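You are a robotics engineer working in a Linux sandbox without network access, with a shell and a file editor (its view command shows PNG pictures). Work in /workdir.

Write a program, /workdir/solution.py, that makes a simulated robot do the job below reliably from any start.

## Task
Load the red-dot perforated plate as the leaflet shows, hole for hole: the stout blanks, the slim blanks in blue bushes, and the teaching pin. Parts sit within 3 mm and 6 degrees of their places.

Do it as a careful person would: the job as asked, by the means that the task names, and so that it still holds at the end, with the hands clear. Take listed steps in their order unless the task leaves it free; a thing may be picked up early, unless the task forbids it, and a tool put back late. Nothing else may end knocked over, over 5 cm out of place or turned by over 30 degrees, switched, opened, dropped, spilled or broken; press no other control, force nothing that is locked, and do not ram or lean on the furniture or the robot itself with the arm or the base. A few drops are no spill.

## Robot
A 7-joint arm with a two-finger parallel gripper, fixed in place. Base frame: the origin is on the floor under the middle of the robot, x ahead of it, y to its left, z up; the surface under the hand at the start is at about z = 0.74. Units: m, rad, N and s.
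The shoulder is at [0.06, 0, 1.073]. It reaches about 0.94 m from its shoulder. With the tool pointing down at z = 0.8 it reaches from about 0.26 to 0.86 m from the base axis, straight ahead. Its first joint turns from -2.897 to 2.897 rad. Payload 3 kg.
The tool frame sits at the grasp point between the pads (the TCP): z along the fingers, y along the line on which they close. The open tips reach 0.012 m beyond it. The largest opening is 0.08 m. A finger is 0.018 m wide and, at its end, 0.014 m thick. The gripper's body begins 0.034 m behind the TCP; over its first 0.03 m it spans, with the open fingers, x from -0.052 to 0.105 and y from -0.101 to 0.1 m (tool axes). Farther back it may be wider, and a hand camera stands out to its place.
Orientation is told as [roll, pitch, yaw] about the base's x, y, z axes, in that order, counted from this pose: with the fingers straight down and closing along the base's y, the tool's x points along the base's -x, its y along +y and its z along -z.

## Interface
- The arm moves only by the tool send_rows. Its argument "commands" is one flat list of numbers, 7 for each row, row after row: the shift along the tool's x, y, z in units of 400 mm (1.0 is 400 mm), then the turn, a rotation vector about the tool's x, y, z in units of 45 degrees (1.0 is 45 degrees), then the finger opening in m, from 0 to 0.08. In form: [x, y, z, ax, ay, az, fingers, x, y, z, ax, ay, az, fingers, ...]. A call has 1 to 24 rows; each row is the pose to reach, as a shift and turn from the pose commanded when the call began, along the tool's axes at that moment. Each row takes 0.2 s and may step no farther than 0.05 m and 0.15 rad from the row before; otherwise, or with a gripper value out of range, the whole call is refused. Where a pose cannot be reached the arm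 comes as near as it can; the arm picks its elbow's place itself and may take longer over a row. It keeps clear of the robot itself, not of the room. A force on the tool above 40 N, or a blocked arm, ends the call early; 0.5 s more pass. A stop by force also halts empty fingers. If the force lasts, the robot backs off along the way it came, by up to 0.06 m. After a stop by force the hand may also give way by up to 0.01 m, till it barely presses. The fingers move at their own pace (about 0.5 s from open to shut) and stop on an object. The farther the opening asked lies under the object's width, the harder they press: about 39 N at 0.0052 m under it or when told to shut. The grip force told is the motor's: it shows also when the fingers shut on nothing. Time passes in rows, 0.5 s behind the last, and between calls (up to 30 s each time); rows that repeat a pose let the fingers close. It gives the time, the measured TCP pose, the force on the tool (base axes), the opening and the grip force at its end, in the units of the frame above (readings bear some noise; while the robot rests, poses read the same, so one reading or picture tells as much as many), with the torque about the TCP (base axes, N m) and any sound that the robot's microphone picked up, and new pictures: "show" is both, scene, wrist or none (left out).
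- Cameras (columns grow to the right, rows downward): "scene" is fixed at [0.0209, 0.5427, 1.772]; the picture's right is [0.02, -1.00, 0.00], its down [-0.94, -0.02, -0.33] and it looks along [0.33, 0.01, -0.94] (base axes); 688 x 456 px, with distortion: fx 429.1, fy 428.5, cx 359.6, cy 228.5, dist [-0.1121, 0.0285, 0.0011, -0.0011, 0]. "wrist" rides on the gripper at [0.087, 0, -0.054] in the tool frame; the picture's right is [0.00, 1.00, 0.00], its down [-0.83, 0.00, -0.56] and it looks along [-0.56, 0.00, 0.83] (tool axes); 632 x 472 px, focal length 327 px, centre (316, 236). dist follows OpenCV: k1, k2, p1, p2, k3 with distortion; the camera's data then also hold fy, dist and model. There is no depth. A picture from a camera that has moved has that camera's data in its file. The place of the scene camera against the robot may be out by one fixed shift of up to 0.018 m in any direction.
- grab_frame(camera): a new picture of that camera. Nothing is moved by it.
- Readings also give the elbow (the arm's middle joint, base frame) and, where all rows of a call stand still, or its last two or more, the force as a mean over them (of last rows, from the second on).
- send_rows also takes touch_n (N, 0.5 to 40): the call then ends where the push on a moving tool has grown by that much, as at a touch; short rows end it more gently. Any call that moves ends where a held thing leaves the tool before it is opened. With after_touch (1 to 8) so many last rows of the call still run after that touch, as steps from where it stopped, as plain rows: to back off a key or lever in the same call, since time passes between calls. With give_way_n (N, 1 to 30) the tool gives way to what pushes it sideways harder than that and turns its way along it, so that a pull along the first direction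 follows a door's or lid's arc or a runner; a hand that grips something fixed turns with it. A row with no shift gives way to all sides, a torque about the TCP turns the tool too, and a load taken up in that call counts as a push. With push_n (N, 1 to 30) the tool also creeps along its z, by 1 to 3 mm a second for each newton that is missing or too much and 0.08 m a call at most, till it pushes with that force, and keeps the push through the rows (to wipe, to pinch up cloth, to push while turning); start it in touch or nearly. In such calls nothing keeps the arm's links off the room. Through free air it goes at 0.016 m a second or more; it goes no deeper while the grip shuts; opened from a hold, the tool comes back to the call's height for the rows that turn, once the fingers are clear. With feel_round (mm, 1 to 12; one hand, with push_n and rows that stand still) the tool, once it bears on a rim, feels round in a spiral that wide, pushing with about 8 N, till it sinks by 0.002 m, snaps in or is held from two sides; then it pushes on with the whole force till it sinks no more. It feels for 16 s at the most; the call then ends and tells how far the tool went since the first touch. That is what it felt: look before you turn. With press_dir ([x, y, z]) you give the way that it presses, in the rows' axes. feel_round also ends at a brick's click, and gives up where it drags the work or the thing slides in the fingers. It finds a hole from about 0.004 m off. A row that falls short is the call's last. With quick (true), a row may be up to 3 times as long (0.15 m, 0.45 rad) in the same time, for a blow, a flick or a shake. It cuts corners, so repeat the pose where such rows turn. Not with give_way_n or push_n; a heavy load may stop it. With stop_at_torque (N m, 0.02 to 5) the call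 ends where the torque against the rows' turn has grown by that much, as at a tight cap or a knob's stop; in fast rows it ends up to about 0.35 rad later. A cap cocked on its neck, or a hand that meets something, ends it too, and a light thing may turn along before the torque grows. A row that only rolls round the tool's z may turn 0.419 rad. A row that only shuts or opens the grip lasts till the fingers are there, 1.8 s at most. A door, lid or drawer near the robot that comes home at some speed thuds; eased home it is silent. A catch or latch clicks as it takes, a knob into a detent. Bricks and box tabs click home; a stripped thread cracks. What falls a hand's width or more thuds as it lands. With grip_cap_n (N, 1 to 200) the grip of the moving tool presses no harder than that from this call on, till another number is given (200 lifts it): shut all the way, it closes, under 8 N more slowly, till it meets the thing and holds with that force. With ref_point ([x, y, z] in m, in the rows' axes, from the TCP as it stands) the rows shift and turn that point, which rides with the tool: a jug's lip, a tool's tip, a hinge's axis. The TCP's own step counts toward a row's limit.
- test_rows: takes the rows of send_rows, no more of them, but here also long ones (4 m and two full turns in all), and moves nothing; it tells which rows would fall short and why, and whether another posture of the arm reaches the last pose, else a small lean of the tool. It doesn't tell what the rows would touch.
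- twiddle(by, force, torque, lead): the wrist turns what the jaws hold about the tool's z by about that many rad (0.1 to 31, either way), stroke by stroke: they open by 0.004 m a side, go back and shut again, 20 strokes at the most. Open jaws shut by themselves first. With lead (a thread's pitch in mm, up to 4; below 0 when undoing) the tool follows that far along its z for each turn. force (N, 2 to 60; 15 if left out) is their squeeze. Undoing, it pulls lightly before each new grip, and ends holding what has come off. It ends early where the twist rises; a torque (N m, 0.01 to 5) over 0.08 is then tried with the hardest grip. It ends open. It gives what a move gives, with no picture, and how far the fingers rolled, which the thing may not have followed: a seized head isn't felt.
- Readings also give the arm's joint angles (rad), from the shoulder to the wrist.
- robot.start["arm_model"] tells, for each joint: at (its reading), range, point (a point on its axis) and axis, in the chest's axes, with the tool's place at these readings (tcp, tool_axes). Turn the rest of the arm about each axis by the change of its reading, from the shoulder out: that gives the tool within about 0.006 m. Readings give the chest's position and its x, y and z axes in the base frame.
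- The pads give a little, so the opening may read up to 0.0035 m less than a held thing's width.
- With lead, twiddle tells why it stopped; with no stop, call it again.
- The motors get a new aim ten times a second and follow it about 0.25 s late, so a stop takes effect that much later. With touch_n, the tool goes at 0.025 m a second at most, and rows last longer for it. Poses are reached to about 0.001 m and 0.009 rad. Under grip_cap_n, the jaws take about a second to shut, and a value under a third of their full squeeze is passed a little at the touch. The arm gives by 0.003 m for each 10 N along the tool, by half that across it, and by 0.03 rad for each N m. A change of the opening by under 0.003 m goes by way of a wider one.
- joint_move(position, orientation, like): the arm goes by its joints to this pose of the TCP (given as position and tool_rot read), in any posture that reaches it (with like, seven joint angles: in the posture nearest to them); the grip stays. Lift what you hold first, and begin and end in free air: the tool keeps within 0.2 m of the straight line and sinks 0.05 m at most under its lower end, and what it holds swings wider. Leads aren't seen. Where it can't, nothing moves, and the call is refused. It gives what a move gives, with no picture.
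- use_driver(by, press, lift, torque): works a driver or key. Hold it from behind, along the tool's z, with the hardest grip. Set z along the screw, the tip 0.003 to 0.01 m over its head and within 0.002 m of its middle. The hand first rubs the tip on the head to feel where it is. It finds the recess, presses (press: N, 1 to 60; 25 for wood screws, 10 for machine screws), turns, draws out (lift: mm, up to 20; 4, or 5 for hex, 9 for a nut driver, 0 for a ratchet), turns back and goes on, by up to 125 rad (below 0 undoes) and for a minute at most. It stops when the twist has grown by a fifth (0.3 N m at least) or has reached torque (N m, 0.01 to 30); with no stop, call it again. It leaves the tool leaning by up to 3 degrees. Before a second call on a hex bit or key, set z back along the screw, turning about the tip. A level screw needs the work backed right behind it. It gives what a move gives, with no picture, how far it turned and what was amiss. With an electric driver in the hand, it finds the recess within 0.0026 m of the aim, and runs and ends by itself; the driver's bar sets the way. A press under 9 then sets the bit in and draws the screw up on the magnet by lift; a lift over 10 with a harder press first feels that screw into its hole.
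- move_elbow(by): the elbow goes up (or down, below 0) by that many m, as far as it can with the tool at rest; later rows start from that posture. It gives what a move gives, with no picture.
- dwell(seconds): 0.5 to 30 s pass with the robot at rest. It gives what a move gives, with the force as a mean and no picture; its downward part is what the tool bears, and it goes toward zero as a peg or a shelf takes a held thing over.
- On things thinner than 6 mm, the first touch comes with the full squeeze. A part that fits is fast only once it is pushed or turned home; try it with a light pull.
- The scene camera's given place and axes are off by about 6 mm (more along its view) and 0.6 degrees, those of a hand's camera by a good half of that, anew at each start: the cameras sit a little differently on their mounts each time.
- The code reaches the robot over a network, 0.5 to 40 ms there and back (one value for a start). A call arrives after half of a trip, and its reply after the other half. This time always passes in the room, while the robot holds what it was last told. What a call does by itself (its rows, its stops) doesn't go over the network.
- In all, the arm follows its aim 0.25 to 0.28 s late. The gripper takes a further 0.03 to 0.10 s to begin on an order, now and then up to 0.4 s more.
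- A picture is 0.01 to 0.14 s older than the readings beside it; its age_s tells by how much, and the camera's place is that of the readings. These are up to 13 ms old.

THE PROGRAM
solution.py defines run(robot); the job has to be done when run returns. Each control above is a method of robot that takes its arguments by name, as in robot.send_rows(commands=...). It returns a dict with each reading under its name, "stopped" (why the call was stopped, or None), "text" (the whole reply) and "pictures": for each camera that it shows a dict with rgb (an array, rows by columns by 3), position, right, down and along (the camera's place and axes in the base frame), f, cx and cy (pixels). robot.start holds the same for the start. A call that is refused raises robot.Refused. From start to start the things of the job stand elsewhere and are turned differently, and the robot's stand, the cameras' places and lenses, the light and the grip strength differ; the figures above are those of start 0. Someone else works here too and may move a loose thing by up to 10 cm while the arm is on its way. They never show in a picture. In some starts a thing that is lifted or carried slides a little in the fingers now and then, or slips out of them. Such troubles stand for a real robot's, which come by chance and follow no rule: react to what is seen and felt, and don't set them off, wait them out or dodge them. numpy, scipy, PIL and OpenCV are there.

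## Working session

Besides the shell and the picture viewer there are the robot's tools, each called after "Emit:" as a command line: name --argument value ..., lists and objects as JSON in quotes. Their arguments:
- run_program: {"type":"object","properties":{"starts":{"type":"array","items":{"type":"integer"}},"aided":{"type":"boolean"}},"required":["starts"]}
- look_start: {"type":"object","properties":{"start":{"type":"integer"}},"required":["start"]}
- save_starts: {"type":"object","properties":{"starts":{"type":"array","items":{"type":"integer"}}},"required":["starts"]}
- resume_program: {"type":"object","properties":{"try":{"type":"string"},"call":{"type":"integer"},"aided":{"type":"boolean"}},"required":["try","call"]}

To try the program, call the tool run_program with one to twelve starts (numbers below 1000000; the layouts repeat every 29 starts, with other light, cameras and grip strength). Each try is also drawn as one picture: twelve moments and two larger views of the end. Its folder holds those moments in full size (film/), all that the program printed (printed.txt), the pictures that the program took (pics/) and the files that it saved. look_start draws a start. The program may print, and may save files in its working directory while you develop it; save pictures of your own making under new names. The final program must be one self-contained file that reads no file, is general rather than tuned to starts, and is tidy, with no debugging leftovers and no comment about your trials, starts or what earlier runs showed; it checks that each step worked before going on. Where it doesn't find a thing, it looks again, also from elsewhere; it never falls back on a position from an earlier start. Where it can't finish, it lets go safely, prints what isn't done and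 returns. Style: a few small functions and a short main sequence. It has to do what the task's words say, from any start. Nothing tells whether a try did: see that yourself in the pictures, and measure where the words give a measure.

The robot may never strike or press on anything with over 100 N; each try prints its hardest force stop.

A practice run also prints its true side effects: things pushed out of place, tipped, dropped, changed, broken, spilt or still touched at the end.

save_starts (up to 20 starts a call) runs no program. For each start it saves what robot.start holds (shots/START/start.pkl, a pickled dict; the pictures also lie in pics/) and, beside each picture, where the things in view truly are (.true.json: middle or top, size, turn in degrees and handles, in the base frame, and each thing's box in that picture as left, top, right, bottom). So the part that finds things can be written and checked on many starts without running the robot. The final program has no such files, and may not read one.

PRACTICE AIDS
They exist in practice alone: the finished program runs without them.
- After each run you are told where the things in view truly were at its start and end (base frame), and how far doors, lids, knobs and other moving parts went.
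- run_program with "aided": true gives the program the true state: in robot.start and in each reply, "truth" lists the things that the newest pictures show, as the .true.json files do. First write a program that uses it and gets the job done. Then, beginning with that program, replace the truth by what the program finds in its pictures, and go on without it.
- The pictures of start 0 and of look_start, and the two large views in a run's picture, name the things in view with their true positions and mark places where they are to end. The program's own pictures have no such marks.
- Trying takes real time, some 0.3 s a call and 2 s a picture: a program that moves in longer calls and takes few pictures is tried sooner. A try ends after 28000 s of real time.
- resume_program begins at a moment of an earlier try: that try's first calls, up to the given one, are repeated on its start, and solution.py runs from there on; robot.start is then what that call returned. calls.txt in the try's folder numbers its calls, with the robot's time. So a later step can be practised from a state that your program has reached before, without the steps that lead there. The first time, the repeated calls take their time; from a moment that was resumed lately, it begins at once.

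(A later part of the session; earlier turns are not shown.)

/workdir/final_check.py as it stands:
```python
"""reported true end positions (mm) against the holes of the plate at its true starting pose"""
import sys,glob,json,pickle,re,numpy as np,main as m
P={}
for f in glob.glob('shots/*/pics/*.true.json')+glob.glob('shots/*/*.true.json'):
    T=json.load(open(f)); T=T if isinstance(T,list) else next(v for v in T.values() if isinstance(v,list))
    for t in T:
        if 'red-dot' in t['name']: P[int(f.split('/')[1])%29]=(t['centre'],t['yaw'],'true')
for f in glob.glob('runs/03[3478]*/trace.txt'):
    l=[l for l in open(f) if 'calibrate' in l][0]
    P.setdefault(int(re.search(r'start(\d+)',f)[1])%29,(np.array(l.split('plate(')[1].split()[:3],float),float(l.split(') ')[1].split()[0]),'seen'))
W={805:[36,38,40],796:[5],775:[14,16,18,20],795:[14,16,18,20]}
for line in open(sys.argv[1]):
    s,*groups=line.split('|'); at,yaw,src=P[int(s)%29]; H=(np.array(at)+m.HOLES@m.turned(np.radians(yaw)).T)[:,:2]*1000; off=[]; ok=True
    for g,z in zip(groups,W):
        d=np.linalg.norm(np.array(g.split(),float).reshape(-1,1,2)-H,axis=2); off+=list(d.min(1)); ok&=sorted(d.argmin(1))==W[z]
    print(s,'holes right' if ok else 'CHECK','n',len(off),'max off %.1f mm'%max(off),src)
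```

View /workdir/runs/044_start205/film.png

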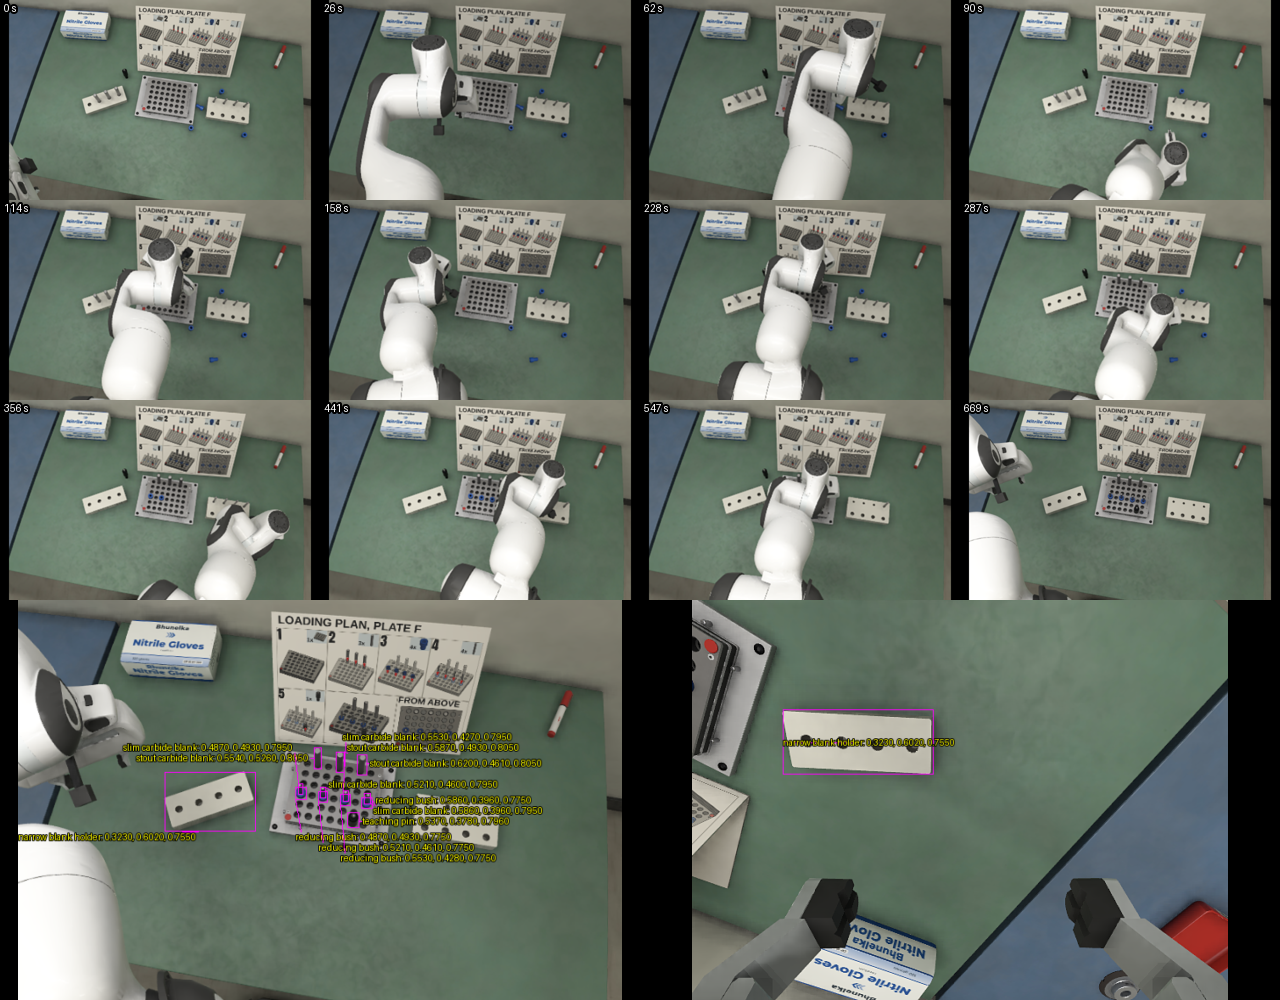

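Emit:
run_program --starts '[213,214,215,216,217,218,219,220,221]'

```text
start 213: the program ran to its end; ended at 614 s after 363 calls; force stops 0; side effects: none; picture: runs/045_start213/film.png
truly, at the start (base frame, m): stout carbide blank middle [0.666, 0.347, 0.796], turned 94.0 degrees; stout carbide blank middle [0.669, 0.303, 0.796], turned 94.0 degrees; stout carbide blank middle [0.672, 0.259, 0.796], turned 94.0 degrees; teaching pin middle [0.551, 0.249, 0.781], turned -103.0 degrees; reducing bush middle [0.75, -0.148, 0.756], turned 36.0 degrees; slim carbide blank middle [0.563, -0.172, 0.786], turned 112.0 degrees; reducing bush middle [0.463, -0.006, 0.756], turned 157.0 degrees; slim carbide blank middle [0.58, -0.212, 0.786], turned 112.0 degrees; reducing bush middle [0.79, 0.093, 0.756], turned -45.0 degrees; slim carbide blank middle [0.597, -0.253, 0.786], turned 112.0 degrees; reducing bush middle [0.868, -0.26, 0.756], turned 137.0 degrees; slim carbide blank middle [0.613, -0.294, 0.786], turned 112.0 degrees; wide blank holder middle [0.563, -0.243, 0.755], turned -68.0 degrees; red-dot perforated plate middle [0.655, 0.035, 0.767], turned -90.0 degrees
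truly, at the end (base frame, m): stout carbide blank middle [0.713, 0.081, 0.805], turned 72.0 degrees; stout carbide blank middle [0.714, 0.036, 0.805], turned 76.0 degrees; stout carbide blank middle [0.714, -0.011, 0.805], turned 73.0 degrees; slim carbide blank middle [0.644, 0.104, 0.795], turned 141.0 degrees; reducing bush middle [0.644, 0.104, 0.775], turned 129.0 degrees; slim carbide blank middle [0.644, 0.059, 0.795], turned 134.0 degrees; reducing bush middle [0.644, -0.034, 0.775], turned -152.0 degrees; slim carbide blank middle [0.644, 0.013, 0.795], turned 150.0 degrees; slim carbide blank middle [0.644, -0.034, 0.795], turned 137.0 degrees; narrow blank holder middle [0.668, 0.325, 0.755], turned -86.0 degrees
Looking again: the bush is no longer where it was.
The plate is loaded.

start 214: the program ran to its end; ended at 532 s after 314 calls; force stops 0; side effects: none; picture: runs/045_start214/film.png
truly, at the start (base frame, m): stout carbide blank middle [0.378, 0.741, 0.796], turned 121.0 degrees; stout carbide blank middle [0.401, 0.704, 0.796], turned 121.0 degrees; stout carbide blank middle [0.424, 0.666, 0.796], turned 121.0 degrees; teaching pin middle [0.466, 0.803, 0.781], turned 65.0 degrees; reducing bush middle [0.838, 0.361, 0.756], turned -101.0 degrees; slim carbide blank middle [0.684, 0.325, 0.786], turned 126.0 degrees; reducing bush middle [0.804, 0.28, 0.756], turned 57.0 degrees; slim carbide blank middle [0.71, 0.289, 0.786], turned 126.0 degrees; reducing bush middle [0.738, 0.414, 0.756], turned 93.0 degrees; slim carbide blank middle [0.736, 0.253, 0.786], turned 126.0 degrees; reducing bush middle [0.513, 0.24, 0.756], turned 13.0 degrees; slim carbide blank middle [0.762, 0.218, 0.786], turned 126.0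 degrees
truly, at the end (base frame, m): stout carbide blank middle [0.52, 0.563, 0.805], turned 146.0 degrees; stout carbide blank middle [0.552, 0.53, 0.805], turned 116.0 degrees; stout carbide blank middle [0.584, 0.497, 0.805], turned 98.0 degrees; teaching pin middle [0.501, 0.415, 0.796], turned 22.0 degrees; reducing bush middle [0.518, 0.464, 0.775], turned -21.0 degrees; slim carbide blank middle [0.453, 0.529, 0.795], turned 124.0 degrees; reducing bush middle [0.551, 0.431, 0.775], turned -44.0 degrees; slim carbide blank middle [0.485, 0.497, 0.795], turned 111.0 degrees; reducing bush middle [0.453, 0.529, 0.775], turned 120.0 degrees; slim carbide blank middle [0.518, 0.464, 0.795], turned 128.0 degrees; reducing bush middle [0.485, 0.497, 0.775], turned -14.0 degrees; slim carbide blank middle [0.551, 0.43, 0.795], turned 150.0 degrees; narrow blank holder middle [0.39, 0.722, 0.755], turned -59.0 degrees
The plate is loaded.

start 215: the program ran to its end; ended at 516 s after 312 calls; force stops 0; side effects: none; picture: runs/045_start215/film.png
truly, at the start (base frame, m): stout carbide blank middle [0.651, 0.297, 0.796], turned 57.0 degrees; stout carbide blank middle [0.627, 0.26, 0.796], turned 57.0 degrees; stout carbide blank middle [0.604, 0.223, 0.796], turned 57.0 degrees; teaching pin middle [0.626, 0.148, 0.781], turned -109.0 degrees; reducing bush middle [0.534, -0.289, 0.756], turned 79.0 degrees; slim carbide blank middle [0.682, -0.214, 0.786], turned 90.0 degrees; reducing bush middle [0.835, -0.24, 0.756], turned -38.0 degrees; slim carbide blank middle [0.682, -0.258, 0.786], turned 90.0 degrees; reducing bush middle [0.492, -0.33, 0.756], turned 23.0 degrees; slim carbide blank middle [0.682, -0.302, 0.786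], turned 90.0 degrees; reducing bush middle [0.75, -0.338, 0.756], turned -33.0 degrees; slim carbide blank middle [0.682, -0.346, 0.786], turned 90.0 degrees; red-dot perforated plate middle [0.655, -0.015, 0.767], turned -90.0 degrees; narrow blank holder middle [0.639, 0.279, 0.755], turned -123.0 degrees; leaflet middle [0.878, 0.06, 0.873], turned -93.0 degrees
truly, at the end (base frame, m): stout carbide blank middle [0.714, 0.031, 0.805], turned 39.0 degrees; stout carbide blank middle [0.714, -0.014, 0.805], turned 37.0 degrees; stout carbide blank middle [0.713, -0.061, 0.805], turned 24.0 degrees; teaching pin middle [0.596, -0.06, 0.796], turned -136.0 degrees; reducing bush middle [0.642, 0.008, 0.775], turned 20.0 degrees; slim carbide blank middle [0.643, 0.054, 0.795], turned 74.0 degrees; reducing bush middle [0.643, 0.054, 0.775], turned -44.0 degrees; slim carbide blank middle [0.642, 0.008, 0.795], turned 44.0 degrees; reducing bush middle [0.643, -0.085, 0.775], turned 68.0 degrees; slim carbide blank middle [0.644, -0.038, 0.795], turned 84.0 degrees; reducing bush middle [0.643, -0.038, 0.775], turned -149.0 degrees; slim carbide blank middle [0.643, -0.085, 0.795], turned 116.0 degrees; narrow blank holder middle [0.639, 0.279, 0.755], turned -123.0 degrees
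The plate is loaded.

start 216: the program ran to its end; ended at 632 s after 392 calls; force stops 0; side effects: none; picture: runs/045_start216/film.png
truly, at the start (base frame, m): stout carbide blank middle [0.195, 0.653, 0.796], turned 98.0 degrees; stout carbide blank middle [0.201, 0.61, 0.796], turned 98.0 degrees; stout carbide blank middle [0.207, 0.566, 0.796], turned 98.0 degrees; teaching pin middle [0.333, 0.654, 0.781], turned 23.0 degrees; reducing bush middle [0.358, 0.471, 0.756], turned 103.0 degrees; slim carbide blank middle [0.714, 0.452, 0.786], turned 138.0 degrees; reducing bush middle [0.626, 0.551, 0.756], turned 11.0 degrees; slim carbide blank middle [0.746, 0.422, 0.786], turned 138.0 degrees; reducing bush middle [0.405, 0.348, 0.756], turned -101.0 degrees; slim carbide blank middle [0.779, 0.393, 0.786], turned 138.0 degrees; reducing bush middle [0.602, 0.417, 0.756], turned 11.0 degrees; slim carbide blank middle [0.812, 0.363, 0.786], turned 138.0 degrees; narrow blank holder middle [0.198, 0.632, 0.755], turned -82.0 degrees
truly, at the end (base frame, m): stout carbide blank middle [0.483, 0.597, 0.805], turned 75.0 degrees; stout carbide blank middle [0.515, 0.565, 0.805], turned 78.0 degrees; stout carbide blank middle [0.547, 0.532, 0.805], turned 69.0 degrees; teaching pin middle [0.465, 0.45, 0.796], turned 3.0 degrees; reducing bush middle [0.417, 0.564, 0.775], turned 63.0 degrees; slim carbide blank middle [0.417, 0.564, 0.795], turned -165.0 degrees; reducing bush middle [0.515, 0.466, 0.775], turned 85.0 degrees; slim carbide blank middle [0.449, 0.531, 0.795], turned -172.0 degrees; reducing bush middle [0.482, 0.498, 0.775], turned -112.0 degrees; slim carbide blank middle [0.482, 0.498, 0.795], turned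 -161.0 degrees; reducing bush middle [0.449, 0.531, 0.775], turned -57.0 degrees; slim carbide blank middle [0.515, 0.467, 0.795], turned -174.0 degrees; narrow blank holder middle [0.198, 0.632, 0.755], turned -82.0 degrees
Looking again: the fingers did not close on the bush.
The plate is loaded.

start 217: the program ran to its end; ended at 527 s after 325 calls; force stops 0; side effects: none; picture: runs/045_start217/film.png
truly, at the start (base frame, m): stout carbide blank middle [0.364, 0.774, 0.796], turned 97.0 degrees; stout carbide blank middle [0.369, 0.73, 0.796], turned 97.0 degrees; stout carbide blank middle [0.374, 0.686, 0.796], turned 97.0 degrees; teaching pin middle [0.185, 0.633, 0.781], turned -179.0 degrees; reducing bush middle [0.627, 0.152, 0.756], turned 132.0 degrees; slim carbide blank middle [0.654, 0.396, 0.786], turned 135.0 degrees; reducing bush middle [0.575, 0.254, 0.756], turned -49.0 degrees; slim carbide blank middle [0.685, 0.365, 0.786], turned 135.0 degrees; reducing bush middle [0.804, 0.458, 0.756], turned 27.0 degrees; slim carbide blank middle [0.716, 0.334, 0.786], turned 135.0 degrees; reducing bush middle [0.44, 0.29, 0.756], turned -3.0 degrees; slim carbide blank middle [0.748, 0.304, 0.786], turned 135.0 degrees; red-dot perforated plate middle [0.509, 0.488, 0.767], turned -45.0 degrees
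truly, at the end (base frame, m): stout carbide blank middle [0.518, 0.562, 0.805], turned 34.0 degrees; stout carbide blank middle [0.55, 0.53, 0.805], turned 89.0 degrees; stout carbide blank middle [0.583, 0.497, 0.805], turned 75.0 degrees; teaching pin middle [0.5, 0.415, 0.796], turned 140.0 degrees; reducing bush middle [0.517, 0.462, 0.775], turned 158.0 degrees; reducing bush middle [0.484, 0.496, 0.775], turned -71.0 degrees; reducing bush middle [0.55, 0.43, 0.775], turned 136.0 degrees; reducing bush middle [0.452, 0.527, 0.775], turned -23.0 degrees; narrow blank holder middle [0.366, 0.752, 0.755], turned -83.0 degrees
The plate is loaded.

start 218: the program ran to its end; ended at 542 s after 343 calls; force stops 0; side effects: none; picture: runs/045_start218/film.png
truly, at the start (base frame, m): stout carbide blank middle [0.615, 0.417, 0.796], turned 80.0 degrees; stout carbide blank middle [0.608, 0.373, 0.796], turned 80.0 degrees; stout carbide blank middle [0.6, 0.33, 0.796], turned 80.0 degrees; teaching pin middle [0.517, 0.152, 0.781], turned -96.0 degrees; reducing bush middle [0.786, 0.039, 0.756], turned 140.0 degrees; slim carbide blank middle [0.658, -0.114, 0.786], turned 106.0 degrees; reducing bush middle [0.501, -0.156, 0.756], turned -48.0 degrees; slim carbide blank middle [0.67, -0.157, 0.786], turned 106.0 degrees; reducing bush middle [0.768, -0.078, 0.756], turned -172.0 degrees; slim carbide blank middle [0.682, -0.199, 0.786], turned 106.0 degrees; reducing bush middle [0.808, -0.157, 0.756], turned 57.0 degrees; slim carbide blank middle [0.694, -0.241, 0.786], turned 106.0 degrees; wide blank holder middle [0.65, -0.185, 0.755], turned -74.0 degrees
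truly, at the end (base frame, m): stout carbide blank middle [0.714, 0.131, 0.805], turned 55.0 degrees; stout carbide blank middle [0.713, 0.086, 0.805], turned 48.0 degrees; stout carbide blank middle [0.714, 0.04, 0.805], turned 52.0 degrees; teaching pin middle [0.597, 0.039, 0.796], turned -110.0 degrees; reducing bush middle [0.643, 0.016, 0.775], turned 159.0 degrees; reducing bush middle [0.643, 0.108, 0.775], turned -86.0 degrees; reducing bush middle [0.644, 0.154, 0.775], turned -157.0 degrees; reducing bush middle [0.643, 0.062, 0.775], turned 68.0 degrees; narrow blank holder middle [0.612, 0.395, 0.755], turned -100.0 degrees
The plate is loaded.

start 219: the program ran to its end; ended at 577 s after 346 calls; force stops 0; side effects: none; picture: runs/045_start219/film.png
truly, at the start (base frame, m): stout carbide blank middle [0.671, 0.431, 0.796], turned 63.0 degrees; stout carbide blank middle [0.651, 0.392, 0.796], turned 63.0 degrees; stout carbide blank middle [0.63, 0.353, 0.796], turned 63.0 degrees; teaching pin middle [0.52, 0.207, 0.781], turned -2.0 degrees; reducing bush middle [0.523, -0.095, 0.756], turned -46.0 degrees; slim carbide blank middle [0.692, -0.084, 0.786], turned 88.0 degrees; reducing bush middle [0.465, -0.201, 0.756], turned 92.0 degrees; slim carbide blank middle [0.69, -0.128, 0.786], turned 88.0 degrees; reducing bush middle [0.761, -0.077, 0.756], turned 112.0 degrees; slim carbide blank middle [0.689, -0.172, 0.786], turned 88.0 degrees; reducing bush middle [0.756, -0.032, 0.756], turned -170.0 degrees; slim carbide blank middle [0.687, -0.215, 0.786], turned 88.0 degrees; red-dot perforated plate middle [0.655, 0.135, 0.767], turned -90.0 degrees; narrow blank holder middle [0.661, 0.412, 0.755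], turned -117.0 degrees
truly, at the end (base frame, m): stout carbide blank middle [0.713, 0.181, 0.805], turned 40.0 degrees; stout carbide blank middle [0.713, 0.135, 0.805], turned 42.0 degrees; stout carbide blank middle [0.713, 0.089, 0.805], turned 39.0 degrees; teaching pin middle [0.596, 0.089, 0.796], turned -16.0 degrees; reducing bush middle [0.643, 0.112, 0.775], turned -36.0 degrees; slim carbide blank middle [0.644, 0.205, 0.795], turned 75.0 degrees; reducing bush middle [0.644, 0.066, 0.775], turned 134.0 degrees; slim carbide blank middle [0.644, 0.158, 0.795], turned 63.0 degrees; reducing bush middle [0.644, 0.158, 0.775], turned 105.0 degrees; slim carbide blank middle [0.643, 0.112, 0.795], turned 85.0 degrees; reducing bush middle [0.644, 0.204, 0.775], turned -139.0 degrees; slim carbide blank middle [0.644, 0.065, 0.795], turned 119.0 degrees; narrow blank holder middle [0.661, 0.412, 0.755], turned -117.0 degrees
The plate is loaded.

start 220: the program ran to its end; ended at 621 s after 377 calls; force stops 0; side effects: none; picture: runs/045_start220/film.png
truly, at the start (base frame, m): stout carbide blank middle [0.601, 0.37, 0.796], turned 89.0 degrees; stout carbide blank middle [0.6, 0.326, 0.796], turned 89.0 degrees; stout carbide blank middle [0.599, 0.282, 0.796], turned 89.0 degrees; teaching pin middle [0.641, 0.51, 0.781], turned 28.0 degrees; reducing bush middle [0.428, 0.022, 0.756], turned -28.0 degrees; slim carbide blank middle [0.695, -0.104, 0.786], turned 85.0 degrees; reducing bush middle [0.828, -0.225, 0.756], turned 130.0 degrees; slim carbide blank middle [0.692, -0.148, 0.786], turned 85.0 degrees; reducing bush middle [0.778, -0.162, 0.756], turned -81.0 degrees; slim carbide blank middle [0.688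, -0.192, 0.786], turned 85.0 degrees; reducing bush middle [0.552, -0.263, 0.756], turned 22.0 degrees; slim carbide blank middle [0.685, -0.236, 0.786], turned 85.0 degrees; narrow blank holder middle [0.6, 0.348, 0.755], turned -91.0 degrees; red-dot perforated plate middle [0.655, 0.085, 0.767], turned -90.0 degrees
truly, at the end (base frame, m): stout carbide blank middle [0.713, 0.13, 0.805], turned 60.0 degrees; stout carbide blank middle [0.713, 0.084, 0.805], turned 60.0 degrees; stout carbide blank middle [0.713, 0.038, 0.805], turned 59.0 degrees; teaching pin middle [0.596, 0.038, 0.796], turned -8.0 degrees; reducing bush middle [0.643, 0.153, 0.775], turned -68.0 degrees; slim carbide blank middle [0.643, 0.153, 0.795], turned 70.0 degrees; reducing bush middle [0.643, 0.061, 0.775], turned 173.0 degrees; slim carbide blank middle [0.642, 0.108, 0.795], turned 63.0 degrees; reducing bush middle [0.642, 0.107, 0.775], turned 82.0 degrees; slim carbide blank middle [0.643, 0.061, 0.795], turned 80.0 degrees; reducing bush middle [0.642, 0.015, 0.775], turned 71.0 degrees; slim carbide blank middle [0.643, 0.015, 0.795], turned 102.0 degrees; narrow blank holder middle [0.6, 0.348, 0.755], turned -91.0 degrees
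Looking again: the bush is not in the fingers.
The plate is loaded.

start 221: the program ran to its end; ended at 524 s after 329 calls; force stops 0; side effects: none; picture: runs/045_start221/film.png
truly, at the start (base frame, m): stout carbide blank middle [0.201, 0.687, 0.796], turned 151.0 degrees; stout carbide blank middle [0.24, 0.666, 0.796], turned 151.0 degrees; stout carbide blank middle [0.278, 0.645, 0.796], turned 151.0 degrees; teaching pin middle [0.342, 0.829, 0.781], turned 96.0 degrees; reducing bush middle [0.6, 0.275, 0.756], turned 136.0 degrees; slim carbide blank middle [0.634, 0.472, 0.786], turned 135.0 degrees; reducing bush middle [0.5, 0.328, 0.756], turned -53.0 degrees; slim carbide blank middle [0.665, 0.441, 0.786], turned 135.0 degrees; reducing bush middle [0.662, 0.513, 0.756], turned 47.0 degrees; slim carbide blank middle [0.696, 0.41, 0.786], turned 135.0 degrees; reducing bush middle [0.606, 0.348, 0.756], turned 154.0 degrees; slim carbide blank middle [0.727, 0.379, 0.786], turned 135.0 degrees; red-dot perforated plate middle [0.474, 0.594, 0.767], turned -45.0 degrees; narrow blank holder middle [0.22, 0.677, 0.755], turned -29.0 degrees; wide blank holder middle [0.661, 0.407, 0.755], turned -45.0 degrees
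truly, at the end (base frame, m): stout carbide blank middle [0.482, 0.668, 0.805], turned 136.0 degrees; stout carbide blank middle [0.515, 0.635, 0.805], turned 130.0 degrees; stout carbide blank middle [0.547, 0.603, 0.805], turned 125.0 degrees; teaching pin middle [0.465, 0.52, 0.796], turned 105.0 degrees; reducing bush middle [0.515, 0.537, 0.775], turned 163.0 degrees; slim carbide blank middle [0.417, 0.635, 0.795], turned 117.0 degrees; reducing bush middle [0.448, 0.602, 0.775], turned -112.0 degrees; slim carbide blank middle [0.448, 0.602, 0.795], turned 111.0 degrees; reducing bush middle [0.417, 0.635, 0.775], turned 40.0 degrees; slim carbide blank middle [0.482, 0.57, 0.795], turned 138.0 degrees; reducing bush middle [0.482, 0.569, 0.775], turned 158.0 degrees; slim carbide blank middle [0.515, 0.537, 0.795], turned 161.0 degrees; narrow blank holder middle [0.22, 0.677, 0.755], turned -29.0 degrees
The plate is loaded.
```

Emit:
run_program --starts '[222,223,224,225,226,227,228,229,230,231]'

```text
start 222: the program ran to its end; ended at 551 s after 317 calls; force stops 0; side effects: none; picture: runs/046_start222/film.png
truly, at the start (base frame, m): stout carbide blank middle [0.584, 0.271, 0.796], turned 77.0 degrees; stout carbide blank middle [0.575, 0.228, 0.796], turned 77.0 degrees; stout carbide blank middle [0.565, 0.185, 0.796], turned 77.0 degrees; teaching pin middle [0.744, 0.182, 0.781], turned -148.0 degrees; reducing bush middle [0.567, -0.336, 0.756], turned 106.0 degrees; slim carbide blank middle [0.704, -0.234, 0.786], turned 100.0 degrees; reducing bush middle [0.78, 0.033, 0.756], turned 12.0 degrees; slim carbide blank middle [0.712, -0.278, 0.786], turned 100.0 degrees; reducing bush middle [0.778, -0.231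, 0.756], turned 8.0 degrees; slim carbide blank middle [0.719, -0.321, 0.786], turned 100.0 degrees; reducing bush middle [0.52, -0.162, 0.756], turned -92.0 degrees; slim carbide blank middle [0.727, -0.365, 0.786], turned 100.0 degrees; narrow blank holder middle [0.58, 0.25, 0.755], turned -103.0 degrees
truly, at the end (base frame, m): stout carbide blank middle [0.713, 0.031, 0.805], turned 59.0 degrees; stout carbide blank middle [0.713, -0.016, 0.805], turned 58.0 degrees; stout carbide blank middle [0.713, -0.061, 0.805], turned 52.0 degrees; teaching pin middle [0.596, -0.062, 0.796], turned -170.0 degrees; reducing bush middle [0.643, -0.039, 0.775], turned 132.0 degrees; slim carbide blank middle [0.642, 0.053, 0.795], turned 73.0 degrees; reducing bush middle [0.642, 0.053, 0.775], turned 152.0 degrees; slim carbide blank middle [0.642, 0.007, 0.795], turned 50.0 degrees; reducing bush middle [0.643, -0.085, 0.775], turned 78.0 degrees; slim carbide blank middle [0.642, -0.039, 0.795], turned 151.0 degrees; reducing bush middle [0.643, 0.007, 0.775], turned -132.0 degrees; slim carbide blank middle [0.643, -0.084, 0.795], turned 126.0 degrees; narrow blank holder middle [0.58, 0.25, 0.755], turned -103.0 degrees
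The plate is loaded.

start 223: the program ran to its end; ended at 569 s after 347 calls; force stops 0; side effects: none; picture: runs/046_start223/film.png
truly, at the start (base frame, m): stout carbide blank middle [0.663, 0.317, 0.796], turned 99.0 degrees; stout carbide blank middle [0.67, 0.273, 0.796], turned 99.0 degrees; stout carbide blank middle [0.677, 0.23, 0.796], turned 99.0 degrees; teaching pin middle [0.542, 0.282, 0.781], turned -61.0 degrees; reducing bush middle [0.783, -0.216, 0.756], turned 109.0 degrees; slim carbide blank middle [0.715, -0.199, 0.786], turned 89.0 degrees; reducing bush middle [0.622, -0.141, 0.756], turned -12.0 degrees; slim carbide blank middle [0.714, -0.242, 0.786], turned 89.0 degrees; reducing bush middle [0.5, -0.365, 0.756], turned -87.0 degrees; slim carbide blank middle [0.713, -0.286, 0.786], turned 89.0 degrees; reducing bush middle [0.486, -0.119, 0.756], turned -20.0 degrees; slim carbide blank middle [0.712, -0.33, 0.786], turned 89.0 degrees; red-dot perforated plate middle [0.655, 0.035, 0.767], turned -90.0 degrees; wide blank holder middle [0.686, -0.264, 0.755], turned -91.0 degrees
truly, at the end (base frame, m): stout carbide blank middle [0.713, 0.08, 0.805], turned 73.0 degrees; stout carbide blank middle [0.713, 0.034, 0.805], turned 78.0 degrees; stout carbide blank middle [0.713, -0.012, 0.805], turned 72.0 degrees; teaching pin middle [0.596, -0.012, 0.796], turned -92.0 degrees; reducing bush middle [0.642, 0.011, 0.775], turned -23.0 degrees; slim carbide blank middle [0.642, 0.102, 0.795], turned 76.0 degrees; reducing bush middle [0.642, 0.102, 0.775], turned -2.0 degrees; slim carbide blank middle [0.643, 0.057, 0.795], turned 63.0 degrees; reducing bush middle [0.642, -0.035, 0.775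], turned -7.0 degrees; slim carbide blank middle [0.642, 0.011, 0.795], turned 79.0 degrees; reducing bush middle [0.642, 0.057, 0.775], turned -38.0 degrees; slim carbide blank middle [0.642, -0.035, 0.795], turned 106.0 degrees; narrow blank holder middle [0.666, 0.295, 0.755], turned -81.0 degrees
The plate is loaded.

start 224: the program ran to its end; ended at 608 s after 367 calls; force stops 0; side effects: none; picture: runs/046_start224/film.png
truly, at the start (base frame, m): stout carbide blank middle [0.274, 0.71, 0.796], turned 135.0 degrees; stout carbide blank middle [0.305, 0.678, 0.796], turned 135.0 degrees; stout carbide blank middle [0.336, 0.647, 0.796], turned 135.0 degrees; teaching pin middle [0.434, 0.373, 0.781], turned -100.0 degrees; reducing bush middle [0.732, 0.16, 0.756], turned 97.0 degrees; slim carbide blank middle [0.691, 0.38, 0.786], turned 137.0 degrees; reducing bush middle [0.63, 0.223, 0.756], turned -64.0 degrees; slim carbide blank middle [0.723, 0.35, 0.786], turned 137.0 degrees; reducing bush middle [0.615, 0.392, 0.756], turned -162.0 degrees; slim carbide blank middle [0.755, 0.32, 0.786], turned 137.0 degrees; reducing bush middle [0.607, 0.276, 0.756], turned 101.0 degrees; slim carbide blank middle [0.787, 0.29, 0.786], turned 137.0 degrees; red-dot perforated plate middle [0.509, 0.488, 0.767], turned -45.0 degrees; narrow blank holder middle [0.29, 0.694, 0.755], turned -45.0 degrees; leaflet middle [0.692, 0.642, 0.873], turned -41.0 degrees
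truly, at the end (base frame, m): stout carbide blank middle [0.518, 0.562, 0.805], turned 107.0 degrees; stout carbide blank middle [0.55, 0.53, 0.805], turned 118.0 degrees; stout carbide blank middle [0.583, 0.496, 0.805], turned 111.0 degrees; teaching pin middle [0.5, 0.414, 0.796], turned -107.0 degrees; reducing bush middle [0.517, 0.463, 0.775], turned 123.0 degrees; slim carbide blank middle [0.453, 0.528, 0.795], turned 119.0 degrees; reducing bush middle [0.485, 0.496, 0.775], turned -107.0 degrees; slim carbide blank middle [0.486, 0.496, 0.795], turned 107.0 degrees; reducing bush middle [0.452, 0.528, 0.775], turned 129.0 degrees; slim carbide blank middle [0.517, 0.463, 0.795], turned 129.0 degrees; reducing bush middle [0.55, 0.431, 0.775], turned -12.0 degrees; slim carbide blank middle [0.55, 0.43, 0.795], turned 174.0 degrees; narrow blank holder middle [0.29, 0.694, 0.755], turned -45.0 degrees
The plate is loaded.

start 225: the program ran to its end; ended at 515 s after 323 calls; force stops 0; side effects: none; picture: runs/046_start225/film.png
truly, at the start (base frame, m): stout carbide blank middle [0.617, -0.216, 0.796], turned 53.0 degrees; stout carbide blank middle [0.591, -0.251, 0.796], turned 53.0 degrees; stout carbide blank middle [0.564, -0.286, 0.796], turned 53.0 degrees; teaching pin middle [0.631, -0.313, 0.781], turned 147.0 degrees; reducing bush middle [0.319, -0.611, 0.756], turned -77.0 degrees; slim carbide blank middle [0.251, -0.582, 0.786], turned 42.0 degrees; reducing bush middle [0.131, -0.733, 0.756], turned 162.0 degrees; slim carbide blank middle [0.218, -0.611, 0.786], turned 42.0 degrees; reducing bush middle [0.31, -0.377, 0.756], turned 13.0 degrees; slim carbide blank middle [0.185, -0.641, 0.786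], turned 42.0 degrees; reducing bush middle [0.314, -0.689, 0.756], turned -41.0 degrees; slim carbide blank middle [0.153, -0.67, 0.786], turned 42.0 degrees; red-dot perforated plate middle [0.453, -0.474, 0.767], turned -135.0 degrees; wide blank holder middle [0.184, -0.606, 0.755], turned -138.0 degrees; leaflet middle [0.56, -0.727, 0.873], turned -137.0 degrees; narrow blank holder middle [0.604, -0.234, 0.755], turned -127.0 degrees
truly, at the end (base frame, m): stout carbide blank middle [0.527, -0.483, 0.805], turned 39.0 degrees; stout carbide blank middle [0.494, -0.515, 0.805], turned 45.0 degrees; stout carbide blank middle [0.461, -0.548, 0.805], turned 23.0 degrees; teaching pin middle [0.379, -0.465, 0.796], turned 120.0 degrees; reducing bush middle [0.46, -0.449, 0.775], turned -63.0 degrees; slim carbide blank middle [0.493, -0.417, 0.795], turned 30.0 degrees; reducing bush middle [0.395, -0.514, 0.775], turned -124.0 degrees; slim carbide blank middle [0.46, -0.449, 0.795], turned 24.0 degrees; reducing bush middle [0.493, -0.417, 0.775], turned 1.0 degrees; slim carbide blank middle [0.428, -0.482, 0.795], turned 34.0 degrees; reducing bush middle [0.428, -0.482, 0.775], turned -36.0 degrees; slim carbide blank middle [0.394, -0.514, 0.795], turned 62.0 degrees; narrow blank holder middle [0.604, -0.234, 0.755], turned -127.0 degrees; box of nitrile gloves middle [0.976, -0.375, 0.773], turned -131.0 degrees
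The plate is loaded.

start 226: the program ran to its end; ended at 632 s after 377 calls; force stops 0; side effects: none; picture: runs/046_start226/film.png
truly, at the start (base frame, m): stout carbide blank middle [0.686, 0.36, 0.796], turned 58.0 degrees; stout carbide blank middle [0.663, 0.322, 0.796], turned 58.0 degrees; stout carbide blank middle [0.64, 0.285, 0.796], turned 58.0 degrees; teaching pin middle [0.452, 0.135, 0.781], turned 126.0 degrees; reducing bush middle [0.551, 0.237, 0.756], turned -101.0 degrees; slim carbide blank middle [0.683, -0.09, 0.786], turned 93.0 degrees; reducing bush middle [0.754, -0.208, 0.756], turned 160.0 degrees; slim carbide blank middle [0.685, -0.134, 0.786], turned 93.0 degrees; reducing bush middle [0.664, -0.283, 0.756], turned 93.0 degrees; slim carbide blank middle [0.688, -0.178, 0.786], turned 93.0 degrees; reducing bush middle [0.574, -0.121, 0.756], turned 37.0 degrees; slim carbide blank middle [0.69, -0.222, 0.786], turned 93.0 degrees; red-dot perforated plate middle [0.655, 0.085, 0.767], turned -90.0 degrees; wide blank holder middle [0.66, -0.158, 0.755], turned -87.0 degrees
truly, at the end (base frame, m): stout carbide blank middle [0.713, 0.13, 0.805], turned 33.0 degrees; stout carbide blank middle [0.713, 0.084, 0.805], turned 37.0 degrees; stout carbide blank middle [0.712, 0.038, 0.805], turned 36.0 degrees; teaching pin middle [0.596, 0.039, 0.796], turned 105.0 degrees; reducing bush middle [0.642, 0.153, 0.775], turned -149.0 degrees; slim carbide blank middle [0.642, 0.153, 0.795], turned 71.0 degrees; reducing bush middle [0.642, 0.015, 0.775], turned -136.0 degrees; slim carbide blank middle [0.643, 0.108, 0.795], turned 65.0 degrees; reducing bush middle [0.643, 0.062, 0.775],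 turned -168.0 degrees; slim carbide blank middle [0.643, 0.062, 0.795], turned 64.0 degrees; reducing bush middle [0.643, 0.108, 0.775], turned -8.0 degrees; slim carbide blank middle [0.642, 0.015, 0.795], turned 103.0 degrees; narrow blank holder middle [0.675, 0.341, 0.755], turned -122.0 degrees
Looking again: the bush is no longer where it was.
The plate is loaded.

start 227: the program ran to its end; ended at 609 s after 370 calls; force stops 0; side effects: none; picture: runs/046_start227/film.png
truly, at the start (base frame, m): stout carbide blank middle [0.325, 0.751, 0.796], turned 160.0 degrees; stout carbide blank middle [0.366, 0.736, 0.796], turned 160.0 degrees; stout carbide blank middle [0.408, 0.721, 0.796], turned 160.0 degrees; teaching pin middle [0.305, 0.63, 0.781], turned -170.0 degrees; reducing bush middle [0.712, 0.426, 0.756], turned 111.0 degrees; slim carbide blank middle [0.564, 0.361, 0.786], turned 147.0 degrees; reducing bush middle [0.738, 0.24, 0.756], turned -100.0 degrees; slim carbide blank middle [0.601, 0.337, 0.786], turned 147.0 degrees; reducing bush middle [0.414, 0.423, 0.756], turned 11.0 degrees; slim carbide blank middle [0.638, 0.313, 0.786], turned 147.0 degrees; reducing bush middle [0.764, 0.218, 0.756], turned 3.0 degrees; slim carbide blank middle [0.675, 0.289, 0.786], turned 147.0 degrees; red-dot perforated plate middle [0.474, 0.523, 0.767], turned -45.0 degrees; narrow blank holder middle [0.346, 0.743, 0.755], turned -20.0 degrees
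truly, at the end (base frame, m): stout carbide blank middle [0.483, 0.598, 0.805], turned 150.0 degrees; stout carbide blank middle [0.515, 0.565, 0.805], turned 144.0 degrees; stout carbide blank middle [0.548, 0.533, 0.805], turned 133.0 degrees; teaching pin middle [0.465, 0.45, 0.796], turned 170.0 degrees; reducing bush middle [0.449, 0.531, 0.775], turned 85.0 degrees; slim carbide blank middle [0.416, 0.564, 0.795], turned 123.0 degrees; reducing bush middle [0.514, 0.466, 0.775], turned -12.0 degrees; slim carbide blank middle [0.449, 0.531, 0.795], turned 111.0 degrees; reducing bush middle [0.416, 0.565, 0.775], turned -23.0 degrees; slim carbide blank middle [0.481, 0.499, 0.795], turned 139.0 degrees; reducing bush middle [0.482, 0.499, 0.775], turned -29.0 degrees; slim carbide blank middle [0.514, 0.466, 0.795], turned 173.0 degrees; narrow blank holder middle [0.346, 0.743, 0.755], turned -20.0 degrees
The plate is loaded.

start 228: the program ran to its end; ended at 545 s after 320 calls; force stops 0; side effects: none; picture: runs/046_start228/film.png
truly, at the start (base frame, m): stout carbide blank middle [0.703, 0.241, 0.796], turned 109.0 degrees; stout carbide blank middle [0.717, 0.2, 0.796], turned 109.0 degrees; stout carbide blank middle [0.731, 0.158, 0.796], turned 109.0 degrees; teaching pin middle [0.564, 0.244, 0.781], turned -119.0 degrees; reducing bush middle [0.636, -0.484, 0.756], turned 75.0 degrees; slim carbide blank middle [0.689, -0.291, 0.786], turned 81.0 degrees; reducing bush middle [0.817, -0.287, 0.756], turned -88.0 degrees; slim carbide blank middle [0.682, -0.334, 0.786], turned 81.0 degrees; reducing bush middle [0.472, -0.25, 0.756], turned 35.0 degrees; slim carbide blank middle [0.675, -0.378, 0.786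], turned 81.0 degrees; reducing bush middle [0.517, -0.26, 0.756], turned 46.0 degrees; slim carbide blank middle [0.668, -0.421, 0.786], turned 81.0 degrees; red-dot perforated plate middle [0.655, -0.065, 0.767], turned -90.0 degrees; narrow blank holder middle [0.71, 0.221, 0.755], turned -71.0 degrees
truly, at the end (base frame, m): stout carbide blank middle [0.714, -0.018, 0.805], turned 98.0 degrees; stout carbide blank middle [0.713, -0.065, 0.805], turned 86.0 degrees; stout carbide blank middle [0.713, -0.11, 0.805], turned 69.0 degrees; teaching pin middle [0.596, -0.11, 0.796], turned -156.0 degrees; reducing bush middle [0.642, -0.134, 0.775], turned 96.0 degrees; slim carbide blank middle [0.644, 0.005, 0.795], turned 73.0 degrees; reducing bush middle [0.642, -0.088, 0.775], turned -64.0 degrees; slim carbide blank middle [0.643, -0.042, 0.795], turned 66.0 degrees; reducing bush middle [0.643, -0.042, 0.775], turned -4.0 degrees; slim carbide blank middle [0.642, -0.088, 0.795], turned 82.0 degrees; reducing bush middle [0.643, 0.005, 0.775], turned 46.0 degrees; slim carbide blank middle [0.642, -0.134, 0.795], turned 109.0 degrees; narrow blank holder middle [0.71, 0.221, 0.755], turned -71.0 degrees; box of nitrile gloves middle [0.955, 0.375, 0.773], turned -86.0 degrees; leaflet middle [0.888, 0.015, 0.873], turned -90.0 degrees
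The plate is loaded.

start 229: the program ran to its end; ended at 620 s after 379 calls; force stops 1, the hardest at 40 N; side effects: none; picture: runs/046_start229/film.png
truly, at the start (base frame, m): stout carbide blank middle [0.708, 0.49, 0.796], turned 92.0 degrees; stout carbide blank middle [0.709, 0.446, 0.796], turned 92.0 degrees; stout carbide blank middle [0.71, 0.402, 0.796], turned 92.0 degrees; teaching pin middle [0.626, 0.545, 0.781], turned 74.0 degrees; reducing bush middle [0.461, 0.081, 0.756], turned 10.0 degrees; slim carbide blank middle [0.667, 0.02, 0.786], turned 90.0 degrees; reducing bush middle [0.727, -0.015, 0.756], turned 167.0 degrees; slim carbide blank middle [0.667, -0.024, 0.786], turned 90.0 degrees; reducing bush middle [0.462, 0.202, 0.756], turned 164.0 degrees; slim carbide blank middle [0.667, -0.068, 0.786], turned 90.0 degrees; reducing bush middle [0.67, -0.179, 0.756], turned 100.0 degrees; slim carbide blank middle [0.667, -0.112, 0.786], turned 90.0 degrees; red-dot perforated plate middle [0.655, 0.185, 0.767], turned -90.0 degrees; wide blank holder middle [0.64, -0.047, 0.755], turned -90.0 degrees
truly, at the end (base frame, m): stout carbide blank middle [0.713, 0.231, 0.805], turned 80.0 degrees; stout carbide blank middle [0.714, 0.186, 0.805], turned 96.0 degrees; stout carbide blank middle [0.714, 0.14, 0.805], turned 66.0 degrees; teaching pin middle [0.597, 0.139, 0.796], turned 78.0 degrees; reducing bush middle [0.643, 0.162, 0.775], turned -2.0 degrees; slim carbide blank middle [0.644, 0.254, 0.795], turned 73.0 degrees; reducing bush middle [0.643, 0.208, 0.775], turned 126.0 degrees; slim carbide blank middle [0.644, 0.117, 0.795], turned 98.0 degrees; reducing bush middle [0.644, 0.254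, 0.775], turned 110.0 degrees; slim carbide blank middle [0.643, 0.162, 0.795], turned 84.0 degrees; reducing bush middle [0.644, 0.116, 0.775], turned 93.0 degrees; slim carbide blank middle [0.643, 0.207, 0.795], turned 63.0 degrees; narrow blank holder middle [0.708, 0.468, 0.755], turned -88.0 degrees
Looking again: the slim is not in the fingers.
The plate is loaded.

start 230: the program ran to its end; ended at 599 s after 376 calls; force stops 0; side effects: none; picture: runs/046_start230/film.png
truly, at the start (base frame, m): stout carbide blank middle [0.23, 0.66, 0.796], turned 127.0 degrees; stout carbide blank middle [0.256, 0.625, 0.796], turned 127.0 degrees; stout carbide blank middle [0.283, 0.59, 0.796], turned 127.0 degrees; teaching pin middle [0.415, 0.667, 0.781], turned 19.0 degrees; reducing bush middle [0.45, 0.275, 0.756], turned 140.0 degrees; slim carbide blank middle [0.669, 0.366, 0.786], turned 135.0 degrees; reducing bush middle [0.514, 0.316, 0.756], turned -57.0 degrees; slim carbide blank middle [0.7, 0.335, 0.786], turned 135.0 degrees; reducing bush middle [0.361, 0.486, 0.756], turned -29.0 degrees; slim carbide blank middle [0.731, 0.304, 0.786], turned 135.0 degrees; reducing bush middle [0.743, 0.43, 0.756], turned 22.0 degrees; slim carbide blank middle [0.762, 0.273, 0.786], turned 135.0 degrees
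truly, at the end (base frame, m): stout carbide blank middle [0.518, 0.562, 0.805], turned 105.0 degrees; stout carbide blank middle [0.551, 0.53, 0.805], turned 102.0 degrees; stout carbide blank middle [0.583, 0.497, 0.805], turned 101.0 degrees; teaching pin middle [0.5, 0.415, 0.796], turned -5.0 degrees; reducing bush middle [0.517, 0.463, 0.775], turned 137.0 degrees; slim carbide blank middle [0.452, 0.529, 0.795], turned 123.0 degrees; reducing bush middle [0.485, 0.496, 0.775], turned -84.0 degrees; slim carbide blank middle [0.485, 0.496, 0.795], turned 105.0 degrees; reducing bush middle [0.452, 0.528, 0.775], turned -33.0 degrees; slim carbide blank middle [0.517, 0.464, 0.795], turned 133.0 degrees; reducing bush middle [0.549, 0.431, 0.775], turned 95.0 degrees; slim carbide blank middle [0.549, 0.431, 0.795], turned 151.0 degrees; narrow blank holder middle [0.243, 0.642, 0.755], turned -53.0 degrees
Looking again: the stout is not in the fingers.
The plate is loaded.

start 231: the program ran to its end; ended at 528 s after 328 calls; force stops 0; side effects: none; picture: runs/046_start231/film.png
truly, at the start (base frame, m): stout carbide blank middle [0.523, 0.269, 0.796], turned 128.0 degrees; stout carbide blank middle [0.55, 0.234, 0.796], turned 128.0 degrees; stout carbide blank middle [0.577, 0.2, 0.796], turned 128.0 degrees; teaching pin middle [0.695, 0.308, 0.781], turned -38.0 degrees; reducing bush middle [0.773, -0.328, 0.756], turned -84.0 degrees; slim carbide blank middle [0.612, -0.228, 0.786], turned 97.0 degrees; reducing bush middle [0.734, -0.188, 0.756], turned -16.0 degrees; slim carbide blank middle [0.617, -0.272, 0.786], turned 97.0 degrees; reducing bush middle [0.736, -0.266, 0.756], turned 150.0 degrees; slim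 carbide blank middle [0.623, -0.316, 0.786], turned 97.0 degrees; reducing bush middle [0.745, -0.425, 0.756], turned 77.0 degrees; slim carbide blank middle [0.628, -0.359, 0.786], turned 97.0 degrees; wide blank holder middle [0.593, -0.297, 0.755], turned -83.0 degrees; red-dot perforated plate middle [0.655, -0.015, 0.767], turned -90.0 degrees
truly, at the end (base frame, m): stout carbide blank middle [0.714, 0.031, 0.805], turned 107.0 degrees; stout carbide blank middle [0.714, -0.015, 0.805], turned 91.0 degrees; stout carbide blank middle [0.713, -0.062, 0.805], turned 74.0 degrees; teaching pin middle [0.597, -0.061, 0.796], turned -69.0 degrees; reducing bush middle [0.643, -0.039, 0.775], turned -29.0 degrees; slim carbide blank middle [0.643, 0.053, 0.795], turned 73.0 degrees; reducing bush middle [0.643, 0.053, 0.775], turned -47.0 degrees; slim carbide blank middle [0.643, 0.008, 0.795], turned 118.0 degrees; reducing bush middle [0.643, 0.008, 0.775], turned 77.0 degrees; slim carbide blank middle [0.643, -0.039, 0.795], turned 156.0 degrees; reducing bush middle [0.643, -0.084, 0.775], turned 135.0 degrees; slim carbide blank middle [0.643, -0.084, 0.795], turned 127.0 degrees; narrow blank holder middle [0.536, 0.251, 0.755], turned -52.0 degrees
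The plate is loaded.
```

```bash
cd /workdir && cat > tmp/end45.txt <<'EOF'
213|713 81 714 36 714 -11||644 104 644 -34|644 104 644 59 644 13 644 -34
214|520 563 552 530 584 497|501 415|518 464 551 431 453 529 485 497|453 529 485 497 518 464 551 430
215|714 31 714 -14 713 -61|596 -60|642 8 643 54 643 -85 643 -38|643 54 642 8 644 -38 643 -85
216|483 597 515 565 547 532|465 450|417 564 515 466 482 498 449 531|417 564 449 531 482 498 515 467
217|518 562 550 530 583 497|500 415|517 462 484 496 550 430 452 527|
218|714 131 713 86 714 40|597 39|643 16 643 108 644 154 643 62|
219|713 181 713 135 713 89|596 89|643 112 644 66 644 158 644 204|644 205 644 158 643 112 644 65
220|713 130 713 84 713 38|596 38|643 153 643 61 642 107 642 15|643 153 642 108 643 61 643 15
221|482 668 515 635 547 603|465 520|515 537 448 602 417 635 482 569|417 635 448 602 482 570 515 537
222|713 31 713 -16 713 -61|596 -62|643 -39 642 53 643 -85 643 7|642 53 642 7 642 -39 643 -84
223|713 80 713 34 713 -12|596 -12|642 11 642 102 642 -35 642 57|642 102 643 57 642 11 642 -35
224|518 562 550 530 583 496|500 414|517 463 485 496 452 528 550 431|453 528 486 496 517 463 550 430
225|527 -483 494 -515 461 -548|379 -465|460 -449 395 -514 493 -417 428 -482|493 -417 460 -449 428 -482 394 -514
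226|713 130 713 84 712 38|596 39|642 153 642 15 643 62 643 108|642 153 643 108 643 62 642 15
227|483 598 515 565 548 533|465 450|449 531 514 466 416 565 482 499|416 564 449 531 481 499 514 466
228|714 -18 713 -65 713 -110|596 -110|642 -134 642 -88 643 -42 643 5|644 5 643 -42 642 -88 642 -134
229|713 231 714 186 714 140|597 139|643 162 643 208 644 254 644 116|644 254 644 117 643 162 643 207
230|518 562 551 530 583 497|500 415|517 463 485 496 452 528 549 431|452 529 485 496 517 464 549 431
231|714 31 714 -15 713 -62|597 -61|643 -39 643 53 643 8 643 -84|643 53 643 8 643 -39 643 -84
EOF
python final_check.py tmp/end45.txt; ls runs/045_start213/pics | tail -8; grep -v "send_rows$\|grab_frame$" runs/046_start229/calls.txt | cut -c1-200; python - <<'EOF'
import glob,cv2,numpy as np
rows=[]
for s in (213,217,218):
    F=sorted(glob.glob('runs/045_start%d/pics/*wrist.png'%s)); print(s,len(F),F[-14:][:5])
    ims=[cv2.imread(F[i]) for i in (-14,-13,-11)]
    for im in ims: cv2.putText(im,str(s),(5,25),0,0.9,(0,255,255),2)
    rows.append(np.hstack(ims))
cv2.imwrite('tmp/a.png',cv2.resize(np.vstack(rows),None,fx=0.75,fy=0.75,interpolation=cv2.INTER_AREA))
EOF
```

```text
213 CHECK n 9 max off 1.0 mm seen
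214 holes right n 12 max off 2.2 mm seen
215 holes right n 12 max off 1.3 mm true
216 holes right n 12 max off 1.2 mm true
217 CHECK n 8 max off 1.3 mm seen
218 CHECK n 8 max off 1.5 mm seen
219 holes right n 12 max off 1.5 mm seen
220 holes right n 12 max off 1.6 mm true
221 holes right n 12 max off 1.5 mm true
222 holes right n 12 max off 1.6 mm true
223 holes right n 12 max off 2.4 mm true
224 holes right n 12 max off 1.5 mm true
225 holes right n 12 max off 1.1 mm seen
226 holes right n 12 max off 1.8 mm true
227 holes right n 12 max off 1.4 mm seen
228 holes right n 12 max off 1.3 mm true
229 holes right n 12 max off 1.4 mm seen
230 holes right n 12 max off 0.9 mm true
231 holes right n 12 max off 1.1 mm true
400_wrist.json
400_wrist.png
402_wrist.json
402_wrist.png
404_wrist.json
404_wrist.png
406_wrist.json
406_wrist.png
213 96 ['runs/045_start213/pics/379_wrist.png', 'runs/045_start213/pics/382_wrist.png', 'runs/045_start213/pics/384_wrist.png', 'runs/045_start213/pics/386_wrist.png', 'runs/045_start213/pics/388_wrist.png']
217 80 ['runs/045_start217/pics/341_wrist.png', 'runs/045_start217/pics/343_wrist.png', 'runs/045_start217/pics/345_wrist.png', 'runs/045_start217/pics/347_wrist.png', 'runs/045_start217/pics/349_wrist.png']
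218 81 ['runs/045_start218/pics/360_wrist.png', 'runs/045_start218/pics/362_wrist.png', 'runs/045_start218/pics/364_wrist.png', 'runs/045_start218/pics/366_wrist.png', 'runs/045_start218/pics/368_wrist.png']
```

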